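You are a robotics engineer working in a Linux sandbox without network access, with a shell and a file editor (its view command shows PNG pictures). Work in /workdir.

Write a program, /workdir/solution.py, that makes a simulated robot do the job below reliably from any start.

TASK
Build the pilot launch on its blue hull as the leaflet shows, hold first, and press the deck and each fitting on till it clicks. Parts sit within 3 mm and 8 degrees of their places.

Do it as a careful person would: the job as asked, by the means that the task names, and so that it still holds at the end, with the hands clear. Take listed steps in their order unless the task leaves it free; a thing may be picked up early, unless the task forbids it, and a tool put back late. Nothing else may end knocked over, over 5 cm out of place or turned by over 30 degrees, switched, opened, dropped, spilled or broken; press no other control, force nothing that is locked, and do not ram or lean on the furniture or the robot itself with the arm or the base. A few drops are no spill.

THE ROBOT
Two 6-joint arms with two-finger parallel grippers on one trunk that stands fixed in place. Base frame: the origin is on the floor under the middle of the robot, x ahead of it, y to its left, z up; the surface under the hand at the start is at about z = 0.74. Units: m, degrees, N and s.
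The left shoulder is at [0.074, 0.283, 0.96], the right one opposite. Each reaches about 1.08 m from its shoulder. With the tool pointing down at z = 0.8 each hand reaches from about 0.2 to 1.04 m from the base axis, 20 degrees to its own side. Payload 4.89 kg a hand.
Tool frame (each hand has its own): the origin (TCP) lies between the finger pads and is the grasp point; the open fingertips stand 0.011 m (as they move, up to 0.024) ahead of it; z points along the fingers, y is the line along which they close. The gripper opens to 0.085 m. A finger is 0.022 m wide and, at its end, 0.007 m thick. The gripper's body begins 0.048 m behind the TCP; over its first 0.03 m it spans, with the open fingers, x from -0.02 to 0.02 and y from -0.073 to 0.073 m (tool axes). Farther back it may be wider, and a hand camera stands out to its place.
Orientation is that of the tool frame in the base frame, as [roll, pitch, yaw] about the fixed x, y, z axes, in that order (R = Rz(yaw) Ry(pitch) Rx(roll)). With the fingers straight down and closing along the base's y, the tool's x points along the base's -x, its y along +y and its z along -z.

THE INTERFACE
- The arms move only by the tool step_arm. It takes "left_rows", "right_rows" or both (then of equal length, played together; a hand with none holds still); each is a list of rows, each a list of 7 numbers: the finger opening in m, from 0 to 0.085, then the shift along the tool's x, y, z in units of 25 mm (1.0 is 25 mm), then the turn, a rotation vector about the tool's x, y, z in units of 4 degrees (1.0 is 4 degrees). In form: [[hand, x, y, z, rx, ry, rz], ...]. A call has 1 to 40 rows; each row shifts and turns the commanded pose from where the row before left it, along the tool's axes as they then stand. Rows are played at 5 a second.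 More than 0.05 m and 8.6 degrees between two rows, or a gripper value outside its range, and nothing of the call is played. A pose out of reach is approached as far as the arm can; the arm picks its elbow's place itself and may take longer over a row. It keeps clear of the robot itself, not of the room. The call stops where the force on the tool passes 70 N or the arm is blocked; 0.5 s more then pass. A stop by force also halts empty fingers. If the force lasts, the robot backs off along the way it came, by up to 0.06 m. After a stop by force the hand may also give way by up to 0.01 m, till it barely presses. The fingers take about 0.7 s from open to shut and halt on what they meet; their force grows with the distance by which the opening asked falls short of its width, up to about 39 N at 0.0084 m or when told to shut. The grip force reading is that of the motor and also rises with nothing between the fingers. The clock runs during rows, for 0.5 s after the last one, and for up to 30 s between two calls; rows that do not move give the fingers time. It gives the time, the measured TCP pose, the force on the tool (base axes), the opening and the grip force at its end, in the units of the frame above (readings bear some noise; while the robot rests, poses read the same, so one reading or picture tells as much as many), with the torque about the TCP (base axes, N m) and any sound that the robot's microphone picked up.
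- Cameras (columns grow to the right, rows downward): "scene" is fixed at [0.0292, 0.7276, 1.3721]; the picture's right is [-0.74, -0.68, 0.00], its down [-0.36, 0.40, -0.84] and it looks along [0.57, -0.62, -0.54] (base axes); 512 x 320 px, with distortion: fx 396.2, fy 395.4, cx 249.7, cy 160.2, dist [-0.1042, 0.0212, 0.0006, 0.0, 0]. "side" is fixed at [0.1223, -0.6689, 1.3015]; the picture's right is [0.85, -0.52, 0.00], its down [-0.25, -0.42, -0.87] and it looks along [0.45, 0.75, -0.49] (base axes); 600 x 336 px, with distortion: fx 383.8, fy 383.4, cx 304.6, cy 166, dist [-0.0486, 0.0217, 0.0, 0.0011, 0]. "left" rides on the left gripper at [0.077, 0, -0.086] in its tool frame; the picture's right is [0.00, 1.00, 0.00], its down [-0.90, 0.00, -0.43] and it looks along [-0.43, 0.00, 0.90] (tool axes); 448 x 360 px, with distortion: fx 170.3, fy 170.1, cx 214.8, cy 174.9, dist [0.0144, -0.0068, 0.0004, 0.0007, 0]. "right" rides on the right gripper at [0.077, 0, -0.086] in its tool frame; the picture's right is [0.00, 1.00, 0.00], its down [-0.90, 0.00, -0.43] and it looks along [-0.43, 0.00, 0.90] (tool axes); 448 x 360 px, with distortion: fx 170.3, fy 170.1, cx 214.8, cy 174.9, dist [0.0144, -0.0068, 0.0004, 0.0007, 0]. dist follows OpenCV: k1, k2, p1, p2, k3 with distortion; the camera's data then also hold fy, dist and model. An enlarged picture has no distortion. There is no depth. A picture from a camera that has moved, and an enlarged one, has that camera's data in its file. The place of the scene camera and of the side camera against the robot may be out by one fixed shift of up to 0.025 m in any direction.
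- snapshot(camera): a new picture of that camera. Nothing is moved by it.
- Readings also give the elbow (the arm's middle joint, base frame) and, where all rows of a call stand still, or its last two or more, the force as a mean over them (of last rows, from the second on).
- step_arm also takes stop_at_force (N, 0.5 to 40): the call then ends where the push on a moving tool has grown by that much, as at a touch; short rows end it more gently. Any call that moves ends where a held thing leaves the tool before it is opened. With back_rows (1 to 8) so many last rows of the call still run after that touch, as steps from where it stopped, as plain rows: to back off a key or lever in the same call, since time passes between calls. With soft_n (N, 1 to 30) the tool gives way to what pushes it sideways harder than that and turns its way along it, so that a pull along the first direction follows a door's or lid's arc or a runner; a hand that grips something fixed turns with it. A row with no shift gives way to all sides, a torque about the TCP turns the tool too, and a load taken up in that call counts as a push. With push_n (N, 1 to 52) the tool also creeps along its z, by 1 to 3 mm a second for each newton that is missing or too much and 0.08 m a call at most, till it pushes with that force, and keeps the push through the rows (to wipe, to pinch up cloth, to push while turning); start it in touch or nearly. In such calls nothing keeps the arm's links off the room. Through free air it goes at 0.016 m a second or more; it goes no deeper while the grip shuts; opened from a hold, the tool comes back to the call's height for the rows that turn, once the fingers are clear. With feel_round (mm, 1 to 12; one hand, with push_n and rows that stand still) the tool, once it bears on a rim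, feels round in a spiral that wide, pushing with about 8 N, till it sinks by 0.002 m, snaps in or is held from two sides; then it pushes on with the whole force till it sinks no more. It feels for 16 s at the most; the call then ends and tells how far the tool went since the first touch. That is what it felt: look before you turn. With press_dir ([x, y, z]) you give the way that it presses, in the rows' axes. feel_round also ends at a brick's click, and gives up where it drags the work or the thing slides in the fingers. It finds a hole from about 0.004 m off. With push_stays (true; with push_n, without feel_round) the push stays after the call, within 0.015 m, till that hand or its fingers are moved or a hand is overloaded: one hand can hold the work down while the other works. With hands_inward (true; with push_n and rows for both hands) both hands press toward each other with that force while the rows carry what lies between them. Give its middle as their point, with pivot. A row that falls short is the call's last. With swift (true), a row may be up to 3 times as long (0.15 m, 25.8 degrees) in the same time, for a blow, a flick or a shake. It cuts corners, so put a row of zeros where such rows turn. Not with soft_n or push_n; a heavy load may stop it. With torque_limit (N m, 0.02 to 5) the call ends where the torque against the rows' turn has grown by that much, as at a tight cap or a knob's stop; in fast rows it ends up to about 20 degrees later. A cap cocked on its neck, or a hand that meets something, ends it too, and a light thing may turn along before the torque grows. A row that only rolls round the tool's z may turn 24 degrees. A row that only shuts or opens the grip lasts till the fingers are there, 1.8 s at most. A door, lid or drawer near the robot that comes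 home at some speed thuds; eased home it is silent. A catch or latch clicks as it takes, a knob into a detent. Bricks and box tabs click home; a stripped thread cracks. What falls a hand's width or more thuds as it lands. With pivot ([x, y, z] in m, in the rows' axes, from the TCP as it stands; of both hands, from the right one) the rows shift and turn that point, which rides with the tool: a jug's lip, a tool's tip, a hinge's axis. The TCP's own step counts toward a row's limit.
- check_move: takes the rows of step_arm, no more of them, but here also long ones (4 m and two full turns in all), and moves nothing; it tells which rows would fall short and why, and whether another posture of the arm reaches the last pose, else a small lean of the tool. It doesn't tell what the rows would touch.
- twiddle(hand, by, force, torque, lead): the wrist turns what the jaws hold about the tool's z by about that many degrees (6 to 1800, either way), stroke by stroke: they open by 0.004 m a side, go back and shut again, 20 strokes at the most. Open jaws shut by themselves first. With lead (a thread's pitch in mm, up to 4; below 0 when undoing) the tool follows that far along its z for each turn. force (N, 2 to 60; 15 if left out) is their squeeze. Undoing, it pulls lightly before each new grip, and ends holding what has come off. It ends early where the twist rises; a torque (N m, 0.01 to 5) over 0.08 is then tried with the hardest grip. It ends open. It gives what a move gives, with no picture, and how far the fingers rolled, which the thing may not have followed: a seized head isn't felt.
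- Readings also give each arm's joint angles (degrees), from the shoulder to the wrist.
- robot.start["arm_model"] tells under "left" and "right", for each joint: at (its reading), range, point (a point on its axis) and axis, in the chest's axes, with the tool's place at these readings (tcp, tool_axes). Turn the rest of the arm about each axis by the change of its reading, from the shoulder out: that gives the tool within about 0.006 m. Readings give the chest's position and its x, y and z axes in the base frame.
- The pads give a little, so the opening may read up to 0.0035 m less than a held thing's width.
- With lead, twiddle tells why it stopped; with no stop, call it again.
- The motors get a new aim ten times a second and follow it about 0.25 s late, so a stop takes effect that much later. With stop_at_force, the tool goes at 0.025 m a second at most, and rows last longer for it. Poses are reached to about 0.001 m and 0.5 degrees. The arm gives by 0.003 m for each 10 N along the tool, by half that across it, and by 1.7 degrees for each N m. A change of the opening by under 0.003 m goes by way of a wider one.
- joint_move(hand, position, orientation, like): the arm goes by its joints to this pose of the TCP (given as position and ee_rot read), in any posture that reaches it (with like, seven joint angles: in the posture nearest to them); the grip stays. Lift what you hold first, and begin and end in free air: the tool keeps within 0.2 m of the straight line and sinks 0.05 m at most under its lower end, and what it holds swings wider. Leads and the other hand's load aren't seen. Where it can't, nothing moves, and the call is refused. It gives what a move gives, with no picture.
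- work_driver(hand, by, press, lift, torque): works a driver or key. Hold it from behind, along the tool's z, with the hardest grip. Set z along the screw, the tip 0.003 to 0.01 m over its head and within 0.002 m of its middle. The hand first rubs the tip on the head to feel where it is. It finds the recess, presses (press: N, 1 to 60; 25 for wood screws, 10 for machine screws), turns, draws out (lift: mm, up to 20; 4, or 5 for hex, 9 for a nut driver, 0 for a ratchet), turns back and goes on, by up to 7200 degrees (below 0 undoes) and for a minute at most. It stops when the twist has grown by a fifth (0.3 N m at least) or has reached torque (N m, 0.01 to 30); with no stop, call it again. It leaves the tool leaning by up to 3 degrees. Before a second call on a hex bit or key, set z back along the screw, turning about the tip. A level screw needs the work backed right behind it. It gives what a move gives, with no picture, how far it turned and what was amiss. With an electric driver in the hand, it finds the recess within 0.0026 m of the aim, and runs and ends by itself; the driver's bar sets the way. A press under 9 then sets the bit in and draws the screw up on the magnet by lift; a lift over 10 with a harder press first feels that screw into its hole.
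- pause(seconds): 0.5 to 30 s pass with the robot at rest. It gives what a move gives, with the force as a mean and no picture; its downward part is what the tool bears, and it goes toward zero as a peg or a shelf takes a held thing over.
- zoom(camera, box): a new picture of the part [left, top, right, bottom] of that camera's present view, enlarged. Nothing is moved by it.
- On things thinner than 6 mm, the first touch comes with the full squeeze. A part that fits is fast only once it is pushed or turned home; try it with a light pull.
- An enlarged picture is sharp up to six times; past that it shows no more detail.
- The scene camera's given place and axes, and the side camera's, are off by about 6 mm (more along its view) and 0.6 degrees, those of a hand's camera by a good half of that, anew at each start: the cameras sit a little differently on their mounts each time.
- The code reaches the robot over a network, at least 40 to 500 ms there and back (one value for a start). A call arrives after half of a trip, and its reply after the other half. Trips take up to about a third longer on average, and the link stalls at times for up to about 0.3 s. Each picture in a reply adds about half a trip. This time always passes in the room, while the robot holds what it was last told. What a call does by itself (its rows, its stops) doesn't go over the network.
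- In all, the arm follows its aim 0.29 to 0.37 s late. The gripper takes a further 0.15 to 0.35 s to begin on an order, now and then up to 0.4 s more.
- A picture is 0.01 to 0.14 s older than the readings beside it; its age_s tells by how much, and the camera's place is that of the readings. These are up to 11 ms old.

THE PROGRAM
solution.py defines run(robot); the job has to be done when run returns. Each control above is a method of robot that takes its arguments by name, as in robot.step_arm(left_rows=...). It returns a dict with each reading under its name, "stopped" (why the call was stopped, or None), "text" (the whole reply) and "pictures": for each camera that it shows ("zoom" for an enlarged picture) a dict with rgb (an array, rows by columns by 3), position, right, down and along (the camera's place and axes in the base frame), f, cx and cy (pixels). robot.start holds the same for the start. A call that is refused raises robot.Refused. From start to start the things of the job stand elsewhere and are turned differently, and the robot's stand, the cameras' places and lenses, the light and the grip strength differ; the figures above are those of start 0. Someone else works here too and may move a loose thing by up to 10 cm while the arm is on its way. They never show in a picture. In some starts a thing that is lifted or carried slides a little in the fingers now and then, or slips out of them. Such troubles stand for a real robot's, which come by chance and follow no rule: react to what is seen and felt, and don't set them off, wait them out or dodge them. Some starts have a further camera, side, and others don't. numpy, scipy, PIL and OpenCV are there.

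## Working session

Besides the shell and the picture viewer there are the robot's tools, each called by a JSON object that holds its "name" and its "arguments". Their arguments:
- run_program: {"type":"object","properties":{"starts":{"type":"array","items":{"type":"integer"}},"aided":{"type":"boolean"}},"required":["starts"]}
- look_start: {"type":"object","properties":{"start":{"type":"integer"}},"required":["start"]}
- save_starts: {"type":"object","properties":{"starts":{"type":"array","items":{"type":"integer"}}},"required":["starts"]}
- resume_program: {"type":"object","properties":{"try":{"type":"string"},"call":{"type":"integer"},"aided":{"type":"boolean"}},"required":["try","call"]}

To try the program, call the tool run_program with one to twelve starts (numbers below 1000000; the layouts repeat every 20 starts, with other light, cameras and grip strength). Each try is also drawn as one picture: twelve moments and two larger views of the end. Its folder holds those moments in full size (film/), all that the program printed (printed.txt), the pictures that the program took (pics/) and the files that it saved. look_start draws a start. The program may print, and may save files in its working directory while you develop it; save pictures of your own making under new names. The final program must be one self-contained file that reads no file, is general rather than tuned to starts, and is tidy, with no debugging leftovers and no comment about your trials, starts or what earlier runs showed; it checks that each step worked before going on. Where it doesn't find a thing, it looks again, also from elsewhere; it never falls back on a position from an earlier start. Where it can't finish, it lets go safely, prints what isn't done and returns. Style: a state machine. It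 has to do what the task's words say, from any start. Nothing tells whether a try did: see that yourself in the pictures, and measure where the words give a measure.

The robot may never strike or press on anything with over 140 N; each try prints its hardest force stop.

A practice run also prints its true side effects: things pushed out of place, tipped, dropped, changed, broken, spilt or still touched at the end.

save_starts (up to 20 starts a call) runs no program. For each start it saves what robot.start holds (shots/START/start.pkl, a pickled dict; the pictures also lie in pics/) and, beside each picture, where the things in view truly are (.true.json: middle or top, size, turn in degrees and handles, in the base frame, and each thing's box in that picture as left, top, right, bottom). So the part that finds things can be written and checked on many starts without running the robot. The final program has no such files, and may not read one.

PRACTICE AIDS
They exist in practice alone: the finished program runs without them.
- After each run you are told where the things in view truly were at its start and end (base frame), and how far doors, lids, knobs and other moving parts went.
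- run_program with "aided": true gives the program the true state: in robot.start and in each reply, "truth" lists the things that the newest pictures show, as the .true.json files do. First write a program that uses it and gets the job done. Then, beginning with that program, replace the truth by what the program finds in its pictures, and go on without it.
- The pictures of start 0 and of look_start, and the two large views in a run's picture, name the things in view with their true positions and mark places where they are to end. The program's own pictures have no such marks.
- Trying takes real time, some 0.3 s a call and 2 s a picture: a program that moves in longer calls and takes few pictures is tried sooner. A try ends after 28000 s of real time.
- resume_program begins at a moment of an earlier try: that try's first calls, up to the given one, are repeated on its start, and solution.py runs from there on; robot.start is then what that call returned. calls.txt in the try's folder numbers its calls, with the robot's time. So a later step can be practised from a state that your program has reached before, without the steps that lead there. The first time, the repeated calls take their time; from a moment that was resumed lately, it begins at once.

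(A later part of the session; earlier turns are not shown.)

```bash
cd /workdir && cat src/a_head.py src/b_shape.py src/c_parts.py src/d_view.py
```

```text
"""Builds the pilot launch: finds hull and parts with the hand cameras, then fits the parts in the leaflet's order."""
import copy
from dataclasses import dataclass, field
from functools import lru_cache

import cv2
import numpy as np
from scipy import ndimage
from scipy.spatial import ConvexHull
from scipy.spatial.transform import Rotation

MM = 0.001
TABLE = 0.74
HANDS = ("left", "right")
UP = np.array([0.0, 0.0, 1.0])


# ---------------------------------------------------------------- poses

def turn(vector):
    """Rotation matrix of a rotation vector in degrees."""
    return cv2.Rodrigues(np.radians(np.asarray(vector, float)))[0]


def turn_of(matrix):
    return Rotation.from_matrix(matrix).as_rotvec(degrees=True)


def pose(position=(0, 0, 0), rotation=None, yaw=0.0):
    out = np.eye(4)
    out[:3, :3] = turn([0, 0, yaw]) if rotation is None else rotation
    out[:3, 3] = position
    return out


def inverse(frame):
    return pose(-frame[:3, :3].T @ frame[:3, 3], frame[:3, :3].T)


def carry(frame, points):
    return np.asarray(points) @ frame[:3, :3].T + frame[:3, 3]


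def shifted(frame, shift):
    return pose(frame[:3, 3] + shift, frame[:3, :3])


def twist(vector):
    """Pose of a shift in m followed by a rotation vector in degrees."""
    return pose(vector[:3], turn(vector[3:]))


def yaw_of(frame):
    return np.degrees(np.arctan2(frame[1, 0], frame[0, 0]))


def wrap(angle, period=360.0):
    return (angle + period / 2) % period - period / 2


def unit(vectors):
    return vectors / np.maximum(np.linalg.norm(vectors, axis=-1, keepdims=True), 1e-12)


def apart(a, b):
    """Distance and angle between two poses."""
    return np.linalg.norm(a[:3, 3] - b[:3, 3]), np.linalg.norm(turn_of(a[:3, :3].T @ b[:3, :3]))


# ---------------------------------------------------------------- shapes

class Solid:
    """A convex body of one colour, given by its corners in mm."""

    def __init__(self, corners, tone, fillet=0.0):
        self.corners = np.asarray(corners, float) * MM
        self.tone, self.fillet = tone, fillet * MM
        self.mesh = ConvexHull(self.corners)
        self.planes = np.unique(self.mesh.equations.round(7), axis=0)

    def edge_samples(self, spacing):
        """Rows of point, direction, both face normals, length and fillet along every edge."""
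        rows = []
        normals = self.mesh.equations[:, :3]
        for face, neighbours in enumerate(self.mesh.neighbors):
            for k, other in enumerate(neighbours):
                if other < face or normals[face] @ normals[other] > 0.9999:
                    continue
                a, b = self.corners[np.delete(self.mesh.simplices[face], k)]
                length = np.linalg.norm(b - a)
                count = max(1, round(length / spacing))
                fillet = self.fillet if normals[face] @ normals[other] < 0.2 else 0.0
                for share in (np.arange(count) + 0.5) / count:
                    rows.append([*(a + share * (b - a)), *((b - a) / length), *normals[face], *normals[other],
                                 length / count, fillet])
        return np.array(rows)

    def skin_samples(self, spacing):
        """Evenly strewn points of the surface and their normals."""
        triangles = self.corners[self.mesh.simplices]
        sides = triangles[:, 1:] - triangles[:, :1]
        areas = np.cumsum(np.linalg.norm(np.cross(sides[:, 0], sides[:, 1]), axis=1) / 2)
        count = max(4, int(areas[-1] / spacing ** 2))
        faces = np.searchsorted(areas, (np.arange(count) + 0.5) / count * areas[-1])
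        shares = np.outer(np.arange(1, count + 1), [0.754878, 0.569840]) % 1
        shares = np.where(shares.sum(1, keepdims=True) > 1, 1 - shares, shares)
        points = triangles[faces, 0] + np.einsum("nk,nkd->nd", shares, sides[faces])
        return points, self.mesh.equations[faces, :3]

    def hides(self, points, eye):
        """Whether this body stands between each point and the eye."""
        rays = unit(eye - points)
        depth = (points + 0.5 * MM * rays) @ self.planes[:, :3].T + self.planes[:, 3] + 0.03 * MM
        slope = rays @ self.planes[:, :3].T
        cross = -depth / np.where(np.abs(slope) < 1e-9, 1e-9, slope)
        enter = np.where(slope < -1e-9, cross, 0.0).max(1).clip(0)
        leave = np.where(slope >= -1e-9, cross, np.inf).min(1)
        return enter < np.minimum(leave, np.linalg.norm(eye - points, axis=1) - 0.025)


def block(length, width, bottom, top, tone, x=0.0, y=0.0, fillet=0.0, chamfer=0.0):
    levels = [(bottom, 0.0), (top, chamfer)] + ([(top - chamfer, 0.0)] if chamfer else [])
    return Solid([(x + i * (length / 2 - inset), y + j * (width / 2 - inset), z)
                  for z, inset in levels for i in (-1, 1) for j in (-1, 1)], tone, fillet)


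def turned(profile, tone, x=0.0, y=0.0, z=0.0, axis="z", fillet=0.0):
    """A body of revolution from (radius, place along the axis) pairs."""
    angles = np.linspace(0, 2 * np.pi, 32, endpoint=False)
    points = np.array([(r * np.cos(a), r * np.sin(a), h) for r, h in profile for a in angles])
    order = {"z": [0, 1, 2], "y": [0, 2, 1], "x": [2, 0, 1]}[axis]
    return Solid(points[:, order] + (x, y, z), tone, fillet)


def peg(radius, bottom, top, x=0.0, y=0.0, chamfer=1.0):
    return turned([(radius, bottom), (radius, top - chamfer), (radius - chamfer, top)], "grey", x, y)


class Shape:
    """Solids in one frame, with the sample points that pictures are compared with."""

    def __init__(self, solids, spacing=1.5, creases=True):
        self.solids, self.creases = solids, creases
        edges = [solid.edge_samples(spacing * MM) for solid in solids]
        self.edge_owner = np.concatenate([np.full(len(rows), k) for k, rows in enumerate(edges)])
        self.edges = np.vstack(edges)
        skins = [solid.skin_samples(1.5 * spacing * MM) for solid in solids]
        self.skin_owner = np.concatenate([np.full(len(points), k) for k, (points, _) in enumerate(skins)])
        self.skin = np.vstack([points for points, _ in skins])
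        self.skin_normal = np.vstack([normals for _, normals in skins])
        self.corners = np.vstack([solid.corners for solid in self.solids])
        self.low, self.high = self.corners.min(0), self.corners.max(0)
        self.middle = (self.low + self.high) / 2
        self.radius = np.linalg.norm(self.corners - self.middle, axis=1).max()

    def hides(self, points, eye, owners=None):
        hidden = np.zeros(len(points), bool)
        for k, solid in enumerate(self.solids):
            test = ~hidden if owners is None else ~hidden & (owners != k)
            if test.any():
                hidden[test] = solid.hides(points[test], eye)
        return hidden

    def outline(self, eye):
        """Points, directions and lengths of the contours and sharp creases seen from the eye."""
        point, first, second = self.edges[:, :3], self.edges[:, 6:9], self.edges[:, 9:12]
        facing_first = ((eye - point) * first).sum(1) > 0
        facing_second = ((eye - point) * second).sum(1) > 0
        contour = facing_first != facing_second
        crease = facing_first & facing_second & ((first * second).sum(1) < 0.75) & self.creases
        index = np.flatnonzero(contour | crease)
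        index = index[~self.hides(point[index], eye, self.edge_owner[index])]
        rows = self.edges[index]
        bisector = rows[:, 6:9] + rows[:, 9:12]
        outward = unit(np.cross(rows[:, 3:6], eye - rows[:, :3]))
        outward *= np.sign((outward * bisector).sum(1))[:, None]
        outward = np.where(contour[index, None], outward, unit(bisector))
        return rows[:, :3] + rows[:, 13:] * (outward - bisector), rows[:, 3:6], rows[:, 12]

    def face(self, eye):
        """Numbers of the surface points seen from the eye."""
        index = np.flatnonzero((unit(eye - self.skin) * self.skin_normal).sum(1) > 0.25)
        return index[~self.hides(self.skin[index], eye, self.skin_owner[index])]




# ---------------------------------------------------------------- the kit, in mm, x towards the bow

@dataclass(eq=False)
class Grip:
    """Where fingers take a part: closing direction (0 is across), width, place along x, band of heights."""
    angle: float
    width: float
    low: float
    high: float
    x: float = 0.0


@dataclass(eq=False)
class Kind:
    """A kind of part: shape, seats on the hull, the yaw after which it looks the same (0 if round), grips.

    A part that carries others has a ledge: the x, opening and height at which fingertips can still press on it.
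    """
    name: str
    shape: Shape
    seats: list
    period: float
    grips: list
    clicks: bool = True
    ledge: tuple = None


def both_sides(make):
    return [make(side) for side in (-1, 1)]


KIT = [
    Kind("trim weight", Shape([block(18, 34, 0, 16, "lead", fillet=1)]),
         [(78, 0, 36)], 180, [Grip(0, 34, 7.5, 16), Grip(90, 18, 7.5, 16)], clicks=False),
    Kind("battery", Shape([block(56, 30, 0, 20, "green", fillet=4)]),
         [(29, 0, 36)], 180, [Grip(0, 30, 8, 17), Grip(90, 56, 8, 17)], clicks=False),
    Kind("motor", Shape([block(28, 24, 0, 20, "steel", fillet=4), block(4, 24, 0, 20, "red", x=16, fillet=1.5),
                         block(4, 21, 0, 20, "steel", x=-16, fillet=1.5),
                         turned([(3.8, -27), (3.8, -18)], "brass", z=11, axis="x")]),
         [(-29, 0, 36)], 360, [Grip(0, 24, 8, 17)], clicks=False),
    Kind("servo", Shape([block(26, 14, 0, 22, "blue", fillet=0.8), turned([(6.5, 25), (6.5, 27)], "white")]),
         [(-77, 0, 36)], 180, [Grip(0, 14, 8.5, 22), Grip(90, 26, 8.5, 22)], clicks=False),
    Kind("deck", Shape([block(202, 88, 0, 10, "plank", fillet=2), block(82, 48, 10, 16, "grey", x=40, chamfer=1.4),
                        block(40, 38, 10, 30, "white", x=-40, fillet=1.5), peg(6, 30, 37, x=-40),
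                        block(10, 20, 10, 16, "grey", x=-84, chamfer=1.4)], spacing=2.5),
         [(0, 0, 70)], 360, [Grip(90, 40, 13, 30, x=-40), Grip(0, 38, 13, 30, x=-34)], ledge=(-66, 54, 10)),
    Kind("bollard", Shape([turned([(6.5, 0), (6.5, 16)], "dark"), turned([(8, 16), (8, 18), (6, 20)], "dark")]),
         [(x, y, 70) for x in (-147, 125) for y in (-35, 35)], 0, [Grip(0, 16, 4, 19)]),
    Kind("winch", Shape([block(20, 30, 0, 10.5, "dark", fillet=0.8),
                         *both_sides(lambda side: block(16, 3, 10.5, 26, "dark", y=13.5 * side, fillet=0.8)),
                         turned([(5.1, -12), (5.1, 12)], "brass", z=17.5, axis="y")]),
         [(152, 0, 70)], 180, [Grip(0, 30, 4, 24), Grip(90, 20, 3, 10)]),
    Kind("towing post", Shape([turned([(10, 0), (10, 9), (7.5, 12.6)], "brass"),
                               turned([(7.5, 12.6), (7.5, 21)], "brass"),
                               turned([(7.5, 21), (10, 23.5), (10, 25), (8, 26)], "brass")]),
         [(-127, 0, 70)], 0, [Grip(0, 20, 3, 25)]),
    Kind("life raft", Shape([block(15.5, 26, 0, 11, "dark", fillet=0.8),
                             turned([(9, -16), (9, 16)], "white", z=17, axis="y", fillet=1),
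                             *both_sides(lambda side: turned([(9.2, -0.8), (9.2, 0.8)], "orange", y=8 * side, z=17,
                                                             axis="y"))]),
         [(-84, 0, 80)], 180, [Grip(0, 32, 7, 24), Grip(90, 18, 7, 20)]),
    Kind("cabin", Shape([block(88, 54, 0, 26, "white", fillet=2), block(46, 40, 26, 32, "grey", x=12, chamfer=1.4),
                         peg(3, 26, 33, x=-31)], spacing=2),
         [(40, 0, 80)], 360, [Grip(0, 54, 8, 25, x) for x in (0, 22, -22)], ledge=(-36, 30, 26)),
    Kind("smoke stack", Shape([turned([(13, 0), (13, 16.5)], "red"), turned([(13, 16.5), (13, 22)], "white"),
                               turned([(13, 22), (13, 26)], "red"), turned([(13, 26), (13, 34)], "dark")]),
         [(-40, 0, 100)], 0, [Grip(0, 26, 8, 32)]),
    Kind("vent", Shape([turned([(6.5, 0), (6.5, 13)], "green"),
                        turned([(6.5, 13), (9, 15), (9, 18), (5.7, 20.6)], "green")]),
         [(9, 0, 106)], 0, [Grip(0, 18, 4, 19)]),
    Kind("wheelhouse", Shape([block(52, 46, 0, 27, "orange", fillet=2), block(47, 41, 27, 33, "grey", chamfer=1.4),
                              *[block(0.4, 12, 13, 23, "glass", x=26, y=y) for y in (-14, 0, 14)],
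                              *[block(12, 0.4, 13, 23, "glass", x=x, y=y) for x in (2, 16) for y in (-23, 23)]]),
         [(52, 0, 106)], 360, [Grip(0, 46, 6, 26), Grip(90, 52, 8, 26)]),
    Kind("roof", Shape([block(56, 50, 0, 10, "white", fillet=1.5), peg(3, 10, 17, x=-14), peg(4.5, 10, 17, x=14),
                        block(5, 44, 7, 9, "dark", x=30.5)]),
         [(52, 0, 133)], 360, [Grip(0, 50, 2, 10, x) for x in (0, 12, -12)], ledge=(6, 32, 10)),
    Kind("radar dome", Shape([turned([(9.8, 0), (11, 6)], "white"), turned([(11, 6), (11, 8)], "blue"),
                              turned([(11, 8), (11, 12), (9, 16), (5, 18)], "white")]),
         [(66, 0, 143)], 0, [Grip(0, 22, 2.5, 13)]),
    Kind("mast", Shape([turned([(7.5, 0), (7.5, 16)], "yellow"), turned([(2.9, 16), (2.9, 56)], "yellow"),
                        turned([(4.25, 36), (4.25, 41)], "red"), turned([(4.25, 46), (4.25, 51)], "white")]),
         [(38, 0, 143)], 0, [Grip(0, 15, 3, 16)]),
]

HALF_BEAM = [(-165, 52.1), (-150, 54.1), (-130, 56.3), (-120, 57.2), (-100, 58.5), (-80, 59.5), (-60, 60.1),
             (0, 60.3), (60, 60.2), (70, 59.7), (80, 58.9), (90, 57.4), (100, 55.1), (110, 52.3), (120, 48.9),
             (130, 44.7), (140, 40.0), (150, 34.7), (160, 28.5), (170, 21.3), (180, 13.3), (194.6, 0.6)]


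def hull_slab(bottom, top, tone, grown=0.0):
    return Solid([(x + grown * np.sign(x), side * (y + grown), z)
                  for x, y in HALF_BEAM for side in (-1, 1) for z in (bottom, top)], tone)


HULL_TOP = [hull_slab(69.98, 70, "mint"), block(196, 82, 70, 76, "grey", chamfer=1.4),
            block(14, 24, 70, 76, "grey", x=152, chamfer=1.4), peg(4.4, 70, 77, x=-127),
            *[peg(2.9, 70, 77, x, y) for x in (-147, 125) for y in (-35, 35)]]
HULL_MARKS = Shape(HULL_TOP, creases=False)
HULL = Shape([*HULL_TOP, hull_slab(8, 69.9, "blue", 3), block(320, 136, 0, 10, "plank", x=7),
              *[block(14, 136, 10, 36, "dark", x=x) for x in (-137, 0, 95)]], spacing=2.5)
# ---------------------------------------------------------------- pictures

CAMERA = pose((0.077, 0, -0.086), np.column_stack([(0, 1, 0), unit(np.array([-0.9028, 0, -0.43])),
                                                    unit(np.array([-0.43, 0, 0.9028]))]))


class View:
    """An enlarged picture of a hand camera, with the camera's place and what stands in front of it."""

    def __init__(self, picture, tool, mount, screens=()):
        self.tool, self.frame, self.screens = tool, tool @ CAMERA @ mount, list(screens)
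        self.f, self.centre = picture["f"], np.array([picture["cx"], picture["cy"]])
        self.rgb = np.asarray(picture["rgb"])
        self.size = np.array(self.rgb.shape[1::-1])
        root = np.sqrt(self.rgb.astype(np.float32) + 12)
        self.smooth = cv2.GaussianBlur(root / root.mean(), (0, 0), 0.9)

    @property
    def eye(self):
        return self.frame[:3, 3]

    def project(self, points):
        local = (np.asarray(points) - self.eye) @ self.frame[:3, :3]
        return self.centre + self.f * local[..., :2] / np.maximum(local[..., 2:], 1e-3)

    def on_level(self, pixels, height):
        """Where the rays through these pixels meet a level plane."""
        local = (np.asarray(pixels, float) - self.centre) / self.f
        rays = local @ self.frame[:3, :2].T + self.frame[:3, 2]
        return self.eye + rays * (height - self.eye[2]) / np.minimum(rays[..., 2:], -1e-3)

    def inside(self, pixels, margin=2):
        return ((pixels >= margin) & (pixels <= self.size - 1 - margin)).all(-1)

    def shows(self, points, margin=2):
        shown = self.inside(self.project(points), margin)
        for shape, frame in self.screens:
            if shown.any():
                back = inverse(frame)
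                shown[shown] = ~shape.hides(carry(back, points[shown]), carry(back, self.eye))
        return shown

    def outline(self, shape, frame):
        """The shape's visible edge points, their pixels, the normals there and the lengths in pixels."""
        points, directions, lengths = shape.outline(carry(inverse(frame), self.eye))
        points, directions = carry(frame, points), directions @ frame[:3, :3].T
        keep = self.shows(points)
        points, directions, lengths = points[keep], directions[keep], lengths[keep]
        pixels = self.project(points)
        steps = self.project(points + directions * lengths[:, None]) - pixels
        return points, pixels, unit(steps) @ np.array([[0, -1.0], [1.0, 0]]), np.linalg.norm(steps, axis=1)

    def edge_offsets(self, pixels, normals, reach):
        """Offset along each normal to the most likely edge within reach pixels, and how clear that edge is."""
        half = int(2.5 * reach) + 3
        steps = np.arange(-half, half + 1.0)
        line = pixels[:, None] + steps[None, :, None] * normals[:, None]
        sideways = normals[:, None, ::-1] * (1.5, -1.5)
        profile = sum(cv2.remap(self.smooth, (line + k * sideways).astype(np.float32), None, cv2.INTER_LINEAR,
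                                borderMode=cv2.BORDER_REPLICATE) for k in (-1, 0, 1)) / 3
        slope = np.linalg.norm(profile[:, 2:] - profile[:, :-2], axis=2) / 2
        before, here, after = slope[:, :-2], slope[:, 1:-1], slope[:, 2:]
        place = steps[2:-2] + (0.5 * (before - after) / np.minimum(before - 2 * here + after, -1e-9)).clip(-1, 1)
        clear = ((here >= before) & (here > after)) * here ** 2 / (here ** 2 + 0.03 ** 2)
        best = (clear * np.sqrt(here) * np.exp(-0.5 * (place / reach) ** 2)).argmax(1)
        rows = np.arange(len(pixels))
        return place[rows, best], clear[rows, best]

    def measure(self, shape, frame, reach):
        """Edge points, how their pixel offsets change as they move, these offsets, and weights."""
        points, pixels, normals, lengths = self.outline(shape, frame)
        if not len(points):
            return points, points, lengths, lengths, lengths
        offsets, clear = self.edge_offsets(pixels, normals, reach)
        depth = (points - self.eye) @ self.frame[:3, 2]
        local = np.column_stack([self.f * normals, -((pixels - self.centre) * normals).sum(1)])
        return points, local @ self.frame[:3, :3].T / depth[:, None], offsets, clear, lengths


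def leverage(points, pulls, frame):
    """How the offsets of edge points change with a twist about the frame's axes."""
    axes = frame[:3, :3]
    return np.hstack([pulls @ axes, np.radians(np.cross(points - frame[:3, 3], pulls) @ axes)])


def robust_step(rows, offsets, weights, scale, spread, so_far):
    """Least-squares step that discounts outliers and keeps the total change within its likely spread."""
    step = np.zeros(rows.shape[1])
    for width in (2.0, 1.4, 1.0, 0.7, 0.7):
        trust = weights / (1 + ((offsets - rows @ step) / (width * scale)) ** 2) ** 2
        scaled = rows * spread
        normal = scaled.T @ (scaled * trust[:, None]) + np.eye(len(spread))
        step = spread * np.linalg.solve(normal, scaled.T @ (trust * offsets) - so_far / spread)
    return step
```

```bash
cd /workdir && cat src/e_arm.py src/j_room.py src/k_plan.py
```

```text
# ---------------------------------------------------------------- the arms

OPEN = 0.085
DOWN = np.diag([-1.0, 1.0, -1.0])
STIFFNESS = np.array([6700.0, 6700.0, 2300.0])


def fingertip(gap):
    """How far the fingertips stand ahead of the TCP at this opening."""
    return 0.011 + 0.0571 * (np.sqrt(1 - (0.635 - (OPEN - gap) / 0.1142) ** 2) - 0.772)


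@lru_cache(maxsize=None)
def gripper_shape(gap_mm):
    tip, half = fingertip(gap_mm * MM) / MM, gap_mm / 2
    limbs = [[(tip, 11, half, half + 7), (tip - 38, 11, half, half + 7.5)],
             [(tip - 6, 6, half + 5, half + 12), (tip - 12, 7.5, half + 5, half + 13.5),
              (tip - 38, 7.5, half, half + 17)],
             [(tip - 37, 14, half, half + 18), (tip - 45, 14, half - 2, half + 31), (-78, 14, 5, 62 + half / 4)],
             [(tip - 37, 14, half, half + 14), (tip - 45, 20, half - 2, half + 16), (-78, 20, 5, 30)]]
    fingers = [Solid([(i * x, side * y, z) for z, x, *across in limb for i in (-1, 1) for y in across], "dark")
               for limb in limbs for side in (-1, 1)]
    return Shape([*fingers, block(40, 76, -105, -48, "dark"), block(80, 140, -300, -78, "dark"),
                  block(154, 40, -125, -82, "dark", x=23)], spacing=20)


def gripper(gap):
    return gripper_shape(round(gap / MM))


def tool_at(position, yaw=0.0, lean=0.0):
    """Tool pointing down, its camera looking towards yaw, its fingers leaning that way."""
    return pose(position, turn([0, 0, yaw]) @ turn([0, -lean, 0]) @ DOWN)


def tilt_and_yaw(frame):
    axis = np.cross(-UP, frame[:3, 2])
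    tilt = unit(axis) * np.degrees(np.arccos(np.clip(-frame[2, 2], -1, 1)))
    return tilt, yaw_of(turn(-tilt) @ frame[:3, :3] @ DOWN)


class Arm:
    """One arm with its hand and camera. It keeps the commanded pose, the last readings and a tally of clicks."""

    def __init__(self, robot, hand):
        self.robot, self.hand = robot, hand
        self.side = 1 if hand == "left" else -1
        self.base = np.add(robot.start["chest position"], robot.start["arm_model"][hand]["point"][0])
        self.rest = tool_at(self.base + (0.40, 0.20 * self.side, 0.12))
        lens = robot.start["pictures"][hand]
        self.focal, self.centre = lens["f"], np.array([lens["cx"], lens["cy"]])
        self.size = np.array(lens["rgb"].shape[1::-1])
        self.mount, self.tint = np.eye(4), None
        self.clicks = self.pops = 0
        self.read(robot.start)
        self.aim, self.opening = self.tool, OPEN

    def read(self, reply):
        hand = self.hand
        axes = Rotation.from_euler("xyz", reply[f"{hand}_ee_rot"], degrees=True).as_matrix()
        self.tool = pose(reply[f"{hand}_position"], axes)
        self.gap = reply[f"{hand}_finger_gap"]
        self.force = np.array(reply.get(f"{hand}_mean force") or reply[f"{hand}_contact_force"])
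        self.stopped = reply.get("stopped")
        self.listen(reply)

    def listen(self, reply):
        sounds = str(reply.get("heard"))
        self.clicks += sounds.count("snap")
        self.pops += sounds.count("pop")

    def bearing(self, wrist):
        """Direction of the arm's plane when the wrist is at this point."""
        x, y = wrist[:2] - self.base[:2]
        return np.degrees(np.arctan2(y, x) + self.side * np.arcsin(0.134 / max(np.hypot(x, y), 0.2)))

    def roll(self, frame):
        wrist = carry(frame, (0, 0, -0.242))
        return wrap(tilt_and_yaw(frame)[1] - self.bearing(wrist))

    def wrist_joints(self, frame):
        """The wrist's two corners at this tool pose, and the level axes along and across the arm's plane."""
        wrist = carry(frame, (0, 0, -0.242))
        outward, sideways, _ = turn([0, 0, self.bearing(wrist)]).T
        return wrist, wrist - 0.1 * unit(np.cross(frame[:3, 2], sideways)), outward, sideways

    def forearm(self, frame):
        """Points under the wrist and the near half of the forearm at this tool pose."""
        wrist, corner, outward, sideways = self.wrist_joints(frame)
        end = corner + 0.134 * self.side * sideways
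        joints = [wrist, corner, end, end - 0.3 * outward]
        line = np.vstack([np.linspace(a, b, 8) for a, b in zip(joints, joints[1:])])
        return np.vstack([line + 0.055 * (way - UP) for way in (outward, -outward, sideways, -sideways)])

    def slack(self, frame):
        """How much reach is to spare at this tool pose; below zero the arm can't take it."""
        wrist, corner, outward, _ = self.wrist_joints(frame)
        stretch = np.hypot((corner - self.base) @ outward, corner[2] - self.base[2])
        cramped = min(wrist[0] - 0.26, (frame[:3, 3] - self.base) @ outward - 0.24)
        return min(0.805 - stretch, cramped, 0.005 * (165 - abs(self.roll(frame))))

    def leg(self, start, end, stride):
        """Poses along a straight line; the wrist rolls the way that keeps it off its stops."""
        (tilt_a, _), (tilt_b, _) = tilt_and_yaw(start), tilt_and_yaw(end)
        roll_a, roll_b = self.roll(start), self.roll(end)

        def between(share):
            position = start[:3, 3] + share * (end[:3, 3] - start[:3, 3])
            tilt = turn(tilt_a + share * (tilt_b - tilt_a))
            yaw = roll_a + share * (roll_b - roll_a) + self.bearing(position + 0.242 * tilt[:, 2])
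            return pose(position, tilt @ turn([0, 0, yaw]) @ DOWN)

        count = max(1, int(np.ceil(apart(start, end)[0] / stride)))
        while True:
            poses = [between(share) for share in np.linspace(0, 1, count + 1)]
            if all(apart(a, b)[1] < 8.2 for a, b in zip(poses, poses[1:])):
                return poses[1:]
            count += 1

    def rows(self, start, poses):
        steps = [inverse(a) @ b for a, b in zip([start, *poses], poses)]
        return [[float(v) for v in (self.opening, *step[:3, 3] / 0.025, *turn_of(step[:3, :3]) / 4)]
                for step in steps]

    def trim(self):
        """Goes by the measured pose from here on. A turn within the wrist's play is left as it is."""
        within_play = apart(self.aim, self.tool)[1] < 0.5
        self.aim = pose(self.tool[:3, 3], (self.aim if within_play else self.tool)[:3, :3])

    def play(self, poses, **options):
        """Plays one row for each pose; tells whether all were played."""
        for first in range(0, len(poses), 40):
            part = poses[first:first + 40]
            self.read(self.robot.step_arm(**{f"{self.hand}_rows": self.rows(self.aim, part)}, **options))
            self.aim = part[-1]
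            if self.stopped:
                self.trim()
                return False
        return True

    def path(self, targets, stride):
        poses = [self.aim]
        for target in targets:
            poses += self.leg(poses[-1], target, stride)
        return poses[1:]

    def follow(self, poses):
        """Goes along these poses through free air and comes to rest; tells whether it arrived."""
        arrived = self.play(poses + poses[-1:] * 2)
        distance, angle = apart(self.tool, self.aim)
        self.trim()
        return arrived and distance < 0.012 and angle < 4

    def move(self, target, stride=0.045):
        return self.follow(self.path([target], stride))

    def rise(self, height):
        return self.move(shifted(self.aim, height * UP), 0.012)

    def lower(self, target, heights, stride, force):
        """Comes down through these heights over the target; tells whether it got there without meeting this force."""
        self.trim()
        poses = self.path([shifted(target, height * UP) for height in heights], stride)
        return self.play(poses + poses[-1:], stop_at_force=force)

    def bear(self, force):
        """One small step towards bearing down with this force, giving way to a clear push from the side."""
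        excess = self.force - force * UP
        excess[:2] *= np.linalg.norm(excess[:2]) > 1.5
        self.play([shifted(self.aim, (excess / STIFFNESS).clip(-MM, 3 * MM if force < 1 else MM))] * 3)

    def feel_round(self, force):
        down = [float(v) for v in -UP @ self.tool[:3, :3]]
        self.play([self.aim] * 8, push_n=force, press_dir=down, feel_round=3)
        self.aim = self.tool

    def set_fingers(self, opening):
        self.opening = float(np.clip(opening, 0, OPEN))
        self.play([self.aim] * 2)

    def look(self, points, screens=()):
        """The most enlarged picture that holds these points."""
        local = carry(inverse(self.tool @ CAMERA @ self.mount), points)
        pixels = self.centre + self.focal * local[:, :2] / np.maximum(local[:, 2:], 0.02)
        low, high = pixels.min(0).clip(0, self.size), pixels.max(0).clip(0, self.size)
        extent = self.size * np.clip(((high - low) / self.size).max(), 1 / 6, 1)
        corner = ((low + high - extent) / 2).clip(0, self.size - extent)
        reply = self.robot.zoom(camera=self.hand, box=[int(round(v)) for v in (*corner, *(corner + extent))])
        self.listen(reply)
        return View(reply["pictures"]["zoom"], self.tool, self.mount, [(gripper(self.gap), self.tool), *screens])


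# ---------------------------------------------------------------- room to move

LEAFLET = Shape([Solid([(x, y, z) for x, z in ((-2, 0), (182, 265), (190, 265), (190, 0)) for y in (-222, 222)],
                       "white")], spacing=3)


def spot_leaflet(pictures, hull):
    """Pose of the leaflet from its lower edge on the table behind the hull, or None."""
    cell = 0.004
    xs, ys = hull[0, 3] + np.arange(0, 0.4, cell), hull[1, 3] + np.arange(-0.5, 0.5, cell)
    grid = np.stack([*np.meshgrid(xs, ys, indexing="ij"), np.full((len(xs), len(ys)), TABLE)], -1)
    covered, seen = np.zeros((2, len(xs), len(ys)), np.float32)
    for colours in pictures:
        pixels = colours.view.project(grid).astype(np.float32)
        covered += cv2.remap((1 - 2 * colours.tone("wood")) * colours.open, pixels, None, cv2.INTER_LINEAR)
        seen += cv2.remap(colours.open.astype(np.float32), pixels, None, cv2.INTER_LINEAR)
    covered /= np.maximum(seen, 1)
    patch = np.stack(np.meshgrid(np.arange(-26, 27) * cell, np.arange(-68, 69) * cell, indexing="ij"), -1)
    best, found = 0.3, None
    for yaw in range(-20, 21):
        x, y = np.moveaxis(patch @ turn([0, 0, yaw])[:2, :2], -1, 0)
        edge = (abs(x) < 0.016) * (abs(y) < 0.26) * np.where((x > 0) & (abs(y) < 0.22), 1, -1)
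        match = cv2.filter2D(covered, -1, (edge / abs(edge).sum()).astype(np.float32), borderType=cv2.BORDER_CONSTANT)
        i, j = np.unravel_index(match.argmax(), match.shape)
        if match[i, j] > best:
            best, found = match[i, j], pose(grid[i, j], yaw=yaw)
    return found


@lru_cache(maxsize=None)
def cloud(shape):
    """Points all over a shape; the hull's hold is left open."""
    points = np.vstack([shape.skin, shape.edges[:, :3]])
    if shape is HULL:
        points = points[(np.abs(points[:, :2]) > (0.097, 0.041)).any(1)]
    return points


@lru_cache(maxsize=20)
def hand_cloud(gap_mm):
    points = np.vstack([part for solid in gripper_shape(gap_mm).solids
                        for part in (solid.edge_samples(3 * MM)[:, :3], solid.skin_samples(6 * MM)[0])])
    return points[(points[:, 2] > -0.13) | (np.arange(len(points)) % 5 == 0)]


class Relief:
    """The heights of all that stands on the table, widened by a few margins."""
    CELL, CORNER, SIZE = 0.002, np.array([0.1, -0.9]), np.array([650, 900])
    MARGINS = (1, 2, 4, 7)

    def __init__(self, bodies):
        points = np.vstack([carry(frame, cloud(shape)) for shape, frame in bodies])
        heights = np.full(self.SIZE, TABLE, np.float32)
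        np.maximum.at(heights, self.cells(points), points[:, 2])
        self.layers = [cv2.dilate(heights, cv2.getStructuringElement(cv2.MORPH_ELLIPSE, (2 * margin + 1,) * 2))
                       for margin in self.MARGINS]

    def cells(self, points):
        return tuple(((points[:, :2] - self.CORNER) / self.CELL).astype(int).clip(0, self.SIZE - 1).T)

    def headroom(self, points):
        """How far these points are above everything, for each of the margins."""
        cells = self.cells(points)
        return np.array([(points[:, 2] - layer[cells]).min() for layer in self.layers])

    def safe_height(self, arm, tool, load):
        """The least height of this tool pose at which the hand, its load and the forearm pass over everything."""
        hand = hand_cloud(round(max(arm.gap, arm.opening) / MM))
        points = np.vstack([carry(tool, hand), carry(tool, load), arm.forearm(tool)])
        return tool[2, 3] - (points[:, 2] - self.layers[-1][self.cells(points)]).min() + 0.018

    def raised(self, arm, tool, load):
        return shifted(tool, UP * max(0, self.safe_height(arm, tool, load) - tool[2, 3]))

    def route(self, arm, target, load, stride):
        """Poses that rise, cross over everything as low as is safe and come down on the target; None if none do."""
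        routes = []
        for pull in (0, 0.12, 0.24):
            crossing = [arm.aim, *arm.path([target], stride)]
            if pull:
                halfway = crossing[len(crossing) // 2]
                inward = unit((arm.rest[:3, 3] - halfway[:3, 3]) * (1, 1, 0))
                crossing = [arm.aim, *arm.path([shifted(halfway, pull * inward), target], stride)]
            need = np.array([max(self.safe_height(arm, tool, load), tool[2, 3]) for tool in crossing])
            rows_off = np.abs(np.subtract.outer(*[np.arange(len(need))] * 2))
            heights = (need - 0.02 * (rows_off - 1).clip(0)).max(1)
            crossing = [shifted(tool, UP * (height - tool[2, 3])) for tool, height in zip(crossing, heights)]
            if min(arm.slack(tool) for tool in crossing[1:]) > 0:
                routes.append((heights.max() + pull / 3, crossing))
                if heights.max() < max(heights[0], heights[-1], TABLE + 0.2) + 0.03:
                    break
        if not routes:
            return None
        crossing = min(routes, key=lambda route: route[0])[1]
        return [*arm.leg(arm.aim, crossing[0], stride), *crossing, crossing[-1], *arm.leg(crossing[-1], target, stride)]


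# ---------------------------------------------------------------- choosing arm and grip

PICK_PLAY, RELEASE_PLAY = 0.010, 0.007
NO_LOAD = np.zeros((0, 3))


@dataclass(eq=False)
class Plan:
    """Which arm takes a thing, the tool's pose in the thing's frame, and where the thing goes."""
    arm: Arm
    thing: Thing
    grip: Grip
    hold: np.ndarray
    goal: np.ndarray
    cost: float
    final: bool = True


def hold_of(grip, yaw, lean):
    """Tool pose in a part's frame, with the lowest corner of the fingertips at the grip's lower limit."""
    middle = (grip.low + grip.high) / 2
    beyond = (middle - grip.low - 11 * abs(np.sin(np.radians(lean)))) / np.cos(np.radians(lean))
    return tool_at((grip.x * MM, 0, middle * MM), yaw, lean) @ pose((0, 0, beyond * MM - fingertip(grip.width * MM)))


def hold_once_shut(hold, tool, frame):
    """The hold on a part that stood at this pose as the fingers shut; their pads centre and square it."""
    shift = carry(frame, hold[:3, 3]) - tool[:3, 3]
    shift -= tool[:3, 1] * (shift @ tool[:3, 1])
    return inverse(shifted(tool @ inverse(hold), shift)) @ tool


def alike(kind):
    """The turns about its own upright after which a part looks the same."""
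    return [pose(yaw=yaw) for yaw in range(0, 360, kind.period or 15)]


def lookout(tool):
    """The pose from which the camera checks a place before the fingers go down to it."""
    return shifted(tool @ pose((0, 0, -0.05)), 0.025 * UP)


def awkwardness(arm, tool, gap, relief):
    """What speaks against this tool pose: little reach, little room, a wrist far round; infinite if it can't be."""
    slack = min(arm.slack(tool), arm.slack(lookout(tool)))
    if slack < 0.006:
        return np.inf
    points = np.vstack([carry(tool, hand_cloud(round(gap / MM))), arm.forearm(tool)])
    room = (np.inf, 4, 2, 0.7, 0)[np.sum(relief.headroom(points) > 0.7 * MM)]
    across = max(0, -arm.side * tool[1, 3])
    return room + 80 * max(0, 0.04 - slack) + (arm.roll(tool) / 150) ** 2 + 3 * across


def pick_cost(arm, tool, grip, relief):
    cost = awkwardness(arm, tool, grip.width * MM + PICK_PLAY, relief)
    if cost < np.inf:
        foot = np.append(tool[:2, 3], TABLE + 0.005)
        sight = np.linspace(foot, carry(lookout(tool), CAMERA[:3, 3]), 40)
        distance, angle = apart(arm.tool, lookout(tool))
        cost += 3 * np.sum(relief.headroom(sight)[[0, 2]] < 0) + 0.5 * (distance > 0.03 or angle > 10)
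    return cost


def best_plan(arms, thing, goals, relief, leans):
    """The least awkward way for one arm to take the thing and put it at one of the goals, or None."""
    kind, best = thing.kind, None
    for lean in leans:
        for arm in arms:
            for number, grip in enumerate(kind.grips):
                for yaw in (grip.angle, grip.angle + 180)[:1 + (kind.period == 360)]:
                    cost = (lean / 16) ** 2 + abs(lean) / 12 + 1.5 * (number > 0)
                    if best and cost >= best.cost:
                        continue
                    hold = hold_of(grip, yaw, lean)
                    picks = [(pick_cost(arm, thing.frame @ spin @ hold, grip, relief), spin) for spin in alike(kind)]
                    extra, spin = min(picks, key=lambda pick: pick[0])
                    cost += extra
                    if cost >= (best.cost if best else np.inf):
                        continue
                    gap = grip.width * MM + RELEASE_PLAY
                    extra, goal = min(((awkwardness(arm, goal @ hold, gap, relief), goal) for goal in goals),
                                      key=lambda place: place[0])
                    if cost + extra < (best.cost if best else np.inf):
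                        best = Plan(arm, thing, grip, spin @ hold, goal @ inverse(spin), cost + extra)
    return best


def plan_fitting(arms, thing, seat, relief):
    return best_plan(arms, thing, [seat @ spin for spin in alike(thing.kind)], relief, (0, 10, -10, 20, -20))


def plan_pressing(arms, thing, relief):
    """The arm, tool pose and opening with which fingertips best press on a fitted part, or None."""
    x, gap, height = np.multiply(thing.kind.ledge or (0, 0, thing.kind.shape.high[2] / MM), MM)
    tools = [thing.frame @ tool_at((x, 0, height + fingertip(gap)), yaw) for yaw in (0, 180)]
    cost, arm, tool = min(((awkwardness(arm, shifted(tool, 0.004 * UP), gap, relief), arm, tool)
                           for arm in arms for tool in tools), key=lambda option: option[0])
    return (arm, tool, gap) if cost < np.inf else None


def free_spots(shape, relief, table, near):
    """Places within the known stretch of table, the roomiest and nearest first."""
    planes = ConvexHull(table).equations
    low, high = table.min(0), table.max(0)
    spots = np.mgrid[low[0]:high[0]:0.015, low[1]:high[1]:0.015, TABLE:TABLE + 1].reshape(3, -1).T
    spots = spots[(spots[:, :2] @ planes[:, :2].T + planes[:, 2]).max(1) < -0.015]
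    room = ndimage.distance_transform_edt(relief.layers[1] < TABLE + MM)[relief.cells(spots)] * Relief.CELL
    cost = np.linalg.norm(spots[:, :2] - near, axis=1) - 8 * np.minimum(room, shape.radius + 0.05)
    return spots[np.argsort(cost)]


def plan_relay(arms, thing, relief, table):
    """A way to stand the thing on a free spot that both arms reach well, or None."""
    shape = thing.kind.shape
    for spot in free_spots(shape, relief, table, arms[0].base[:2] * (1, 0) + (0.45, 0))[:60:10]:
        goals = [pose(spot, yaw=yaw) for yaw in range(0, 360, 30)]
        goals = [goal for goal in goals if relief.headroom(carry(goal, cloud(shape)))[-1] > -MM]
        plan = goals and best_plan(arms, thing, goals, relief, (0, 10, -10, 20, -20, 30, -30, 40, -40))
        if plan:
            plan.final = False
            return plan
    return None
```

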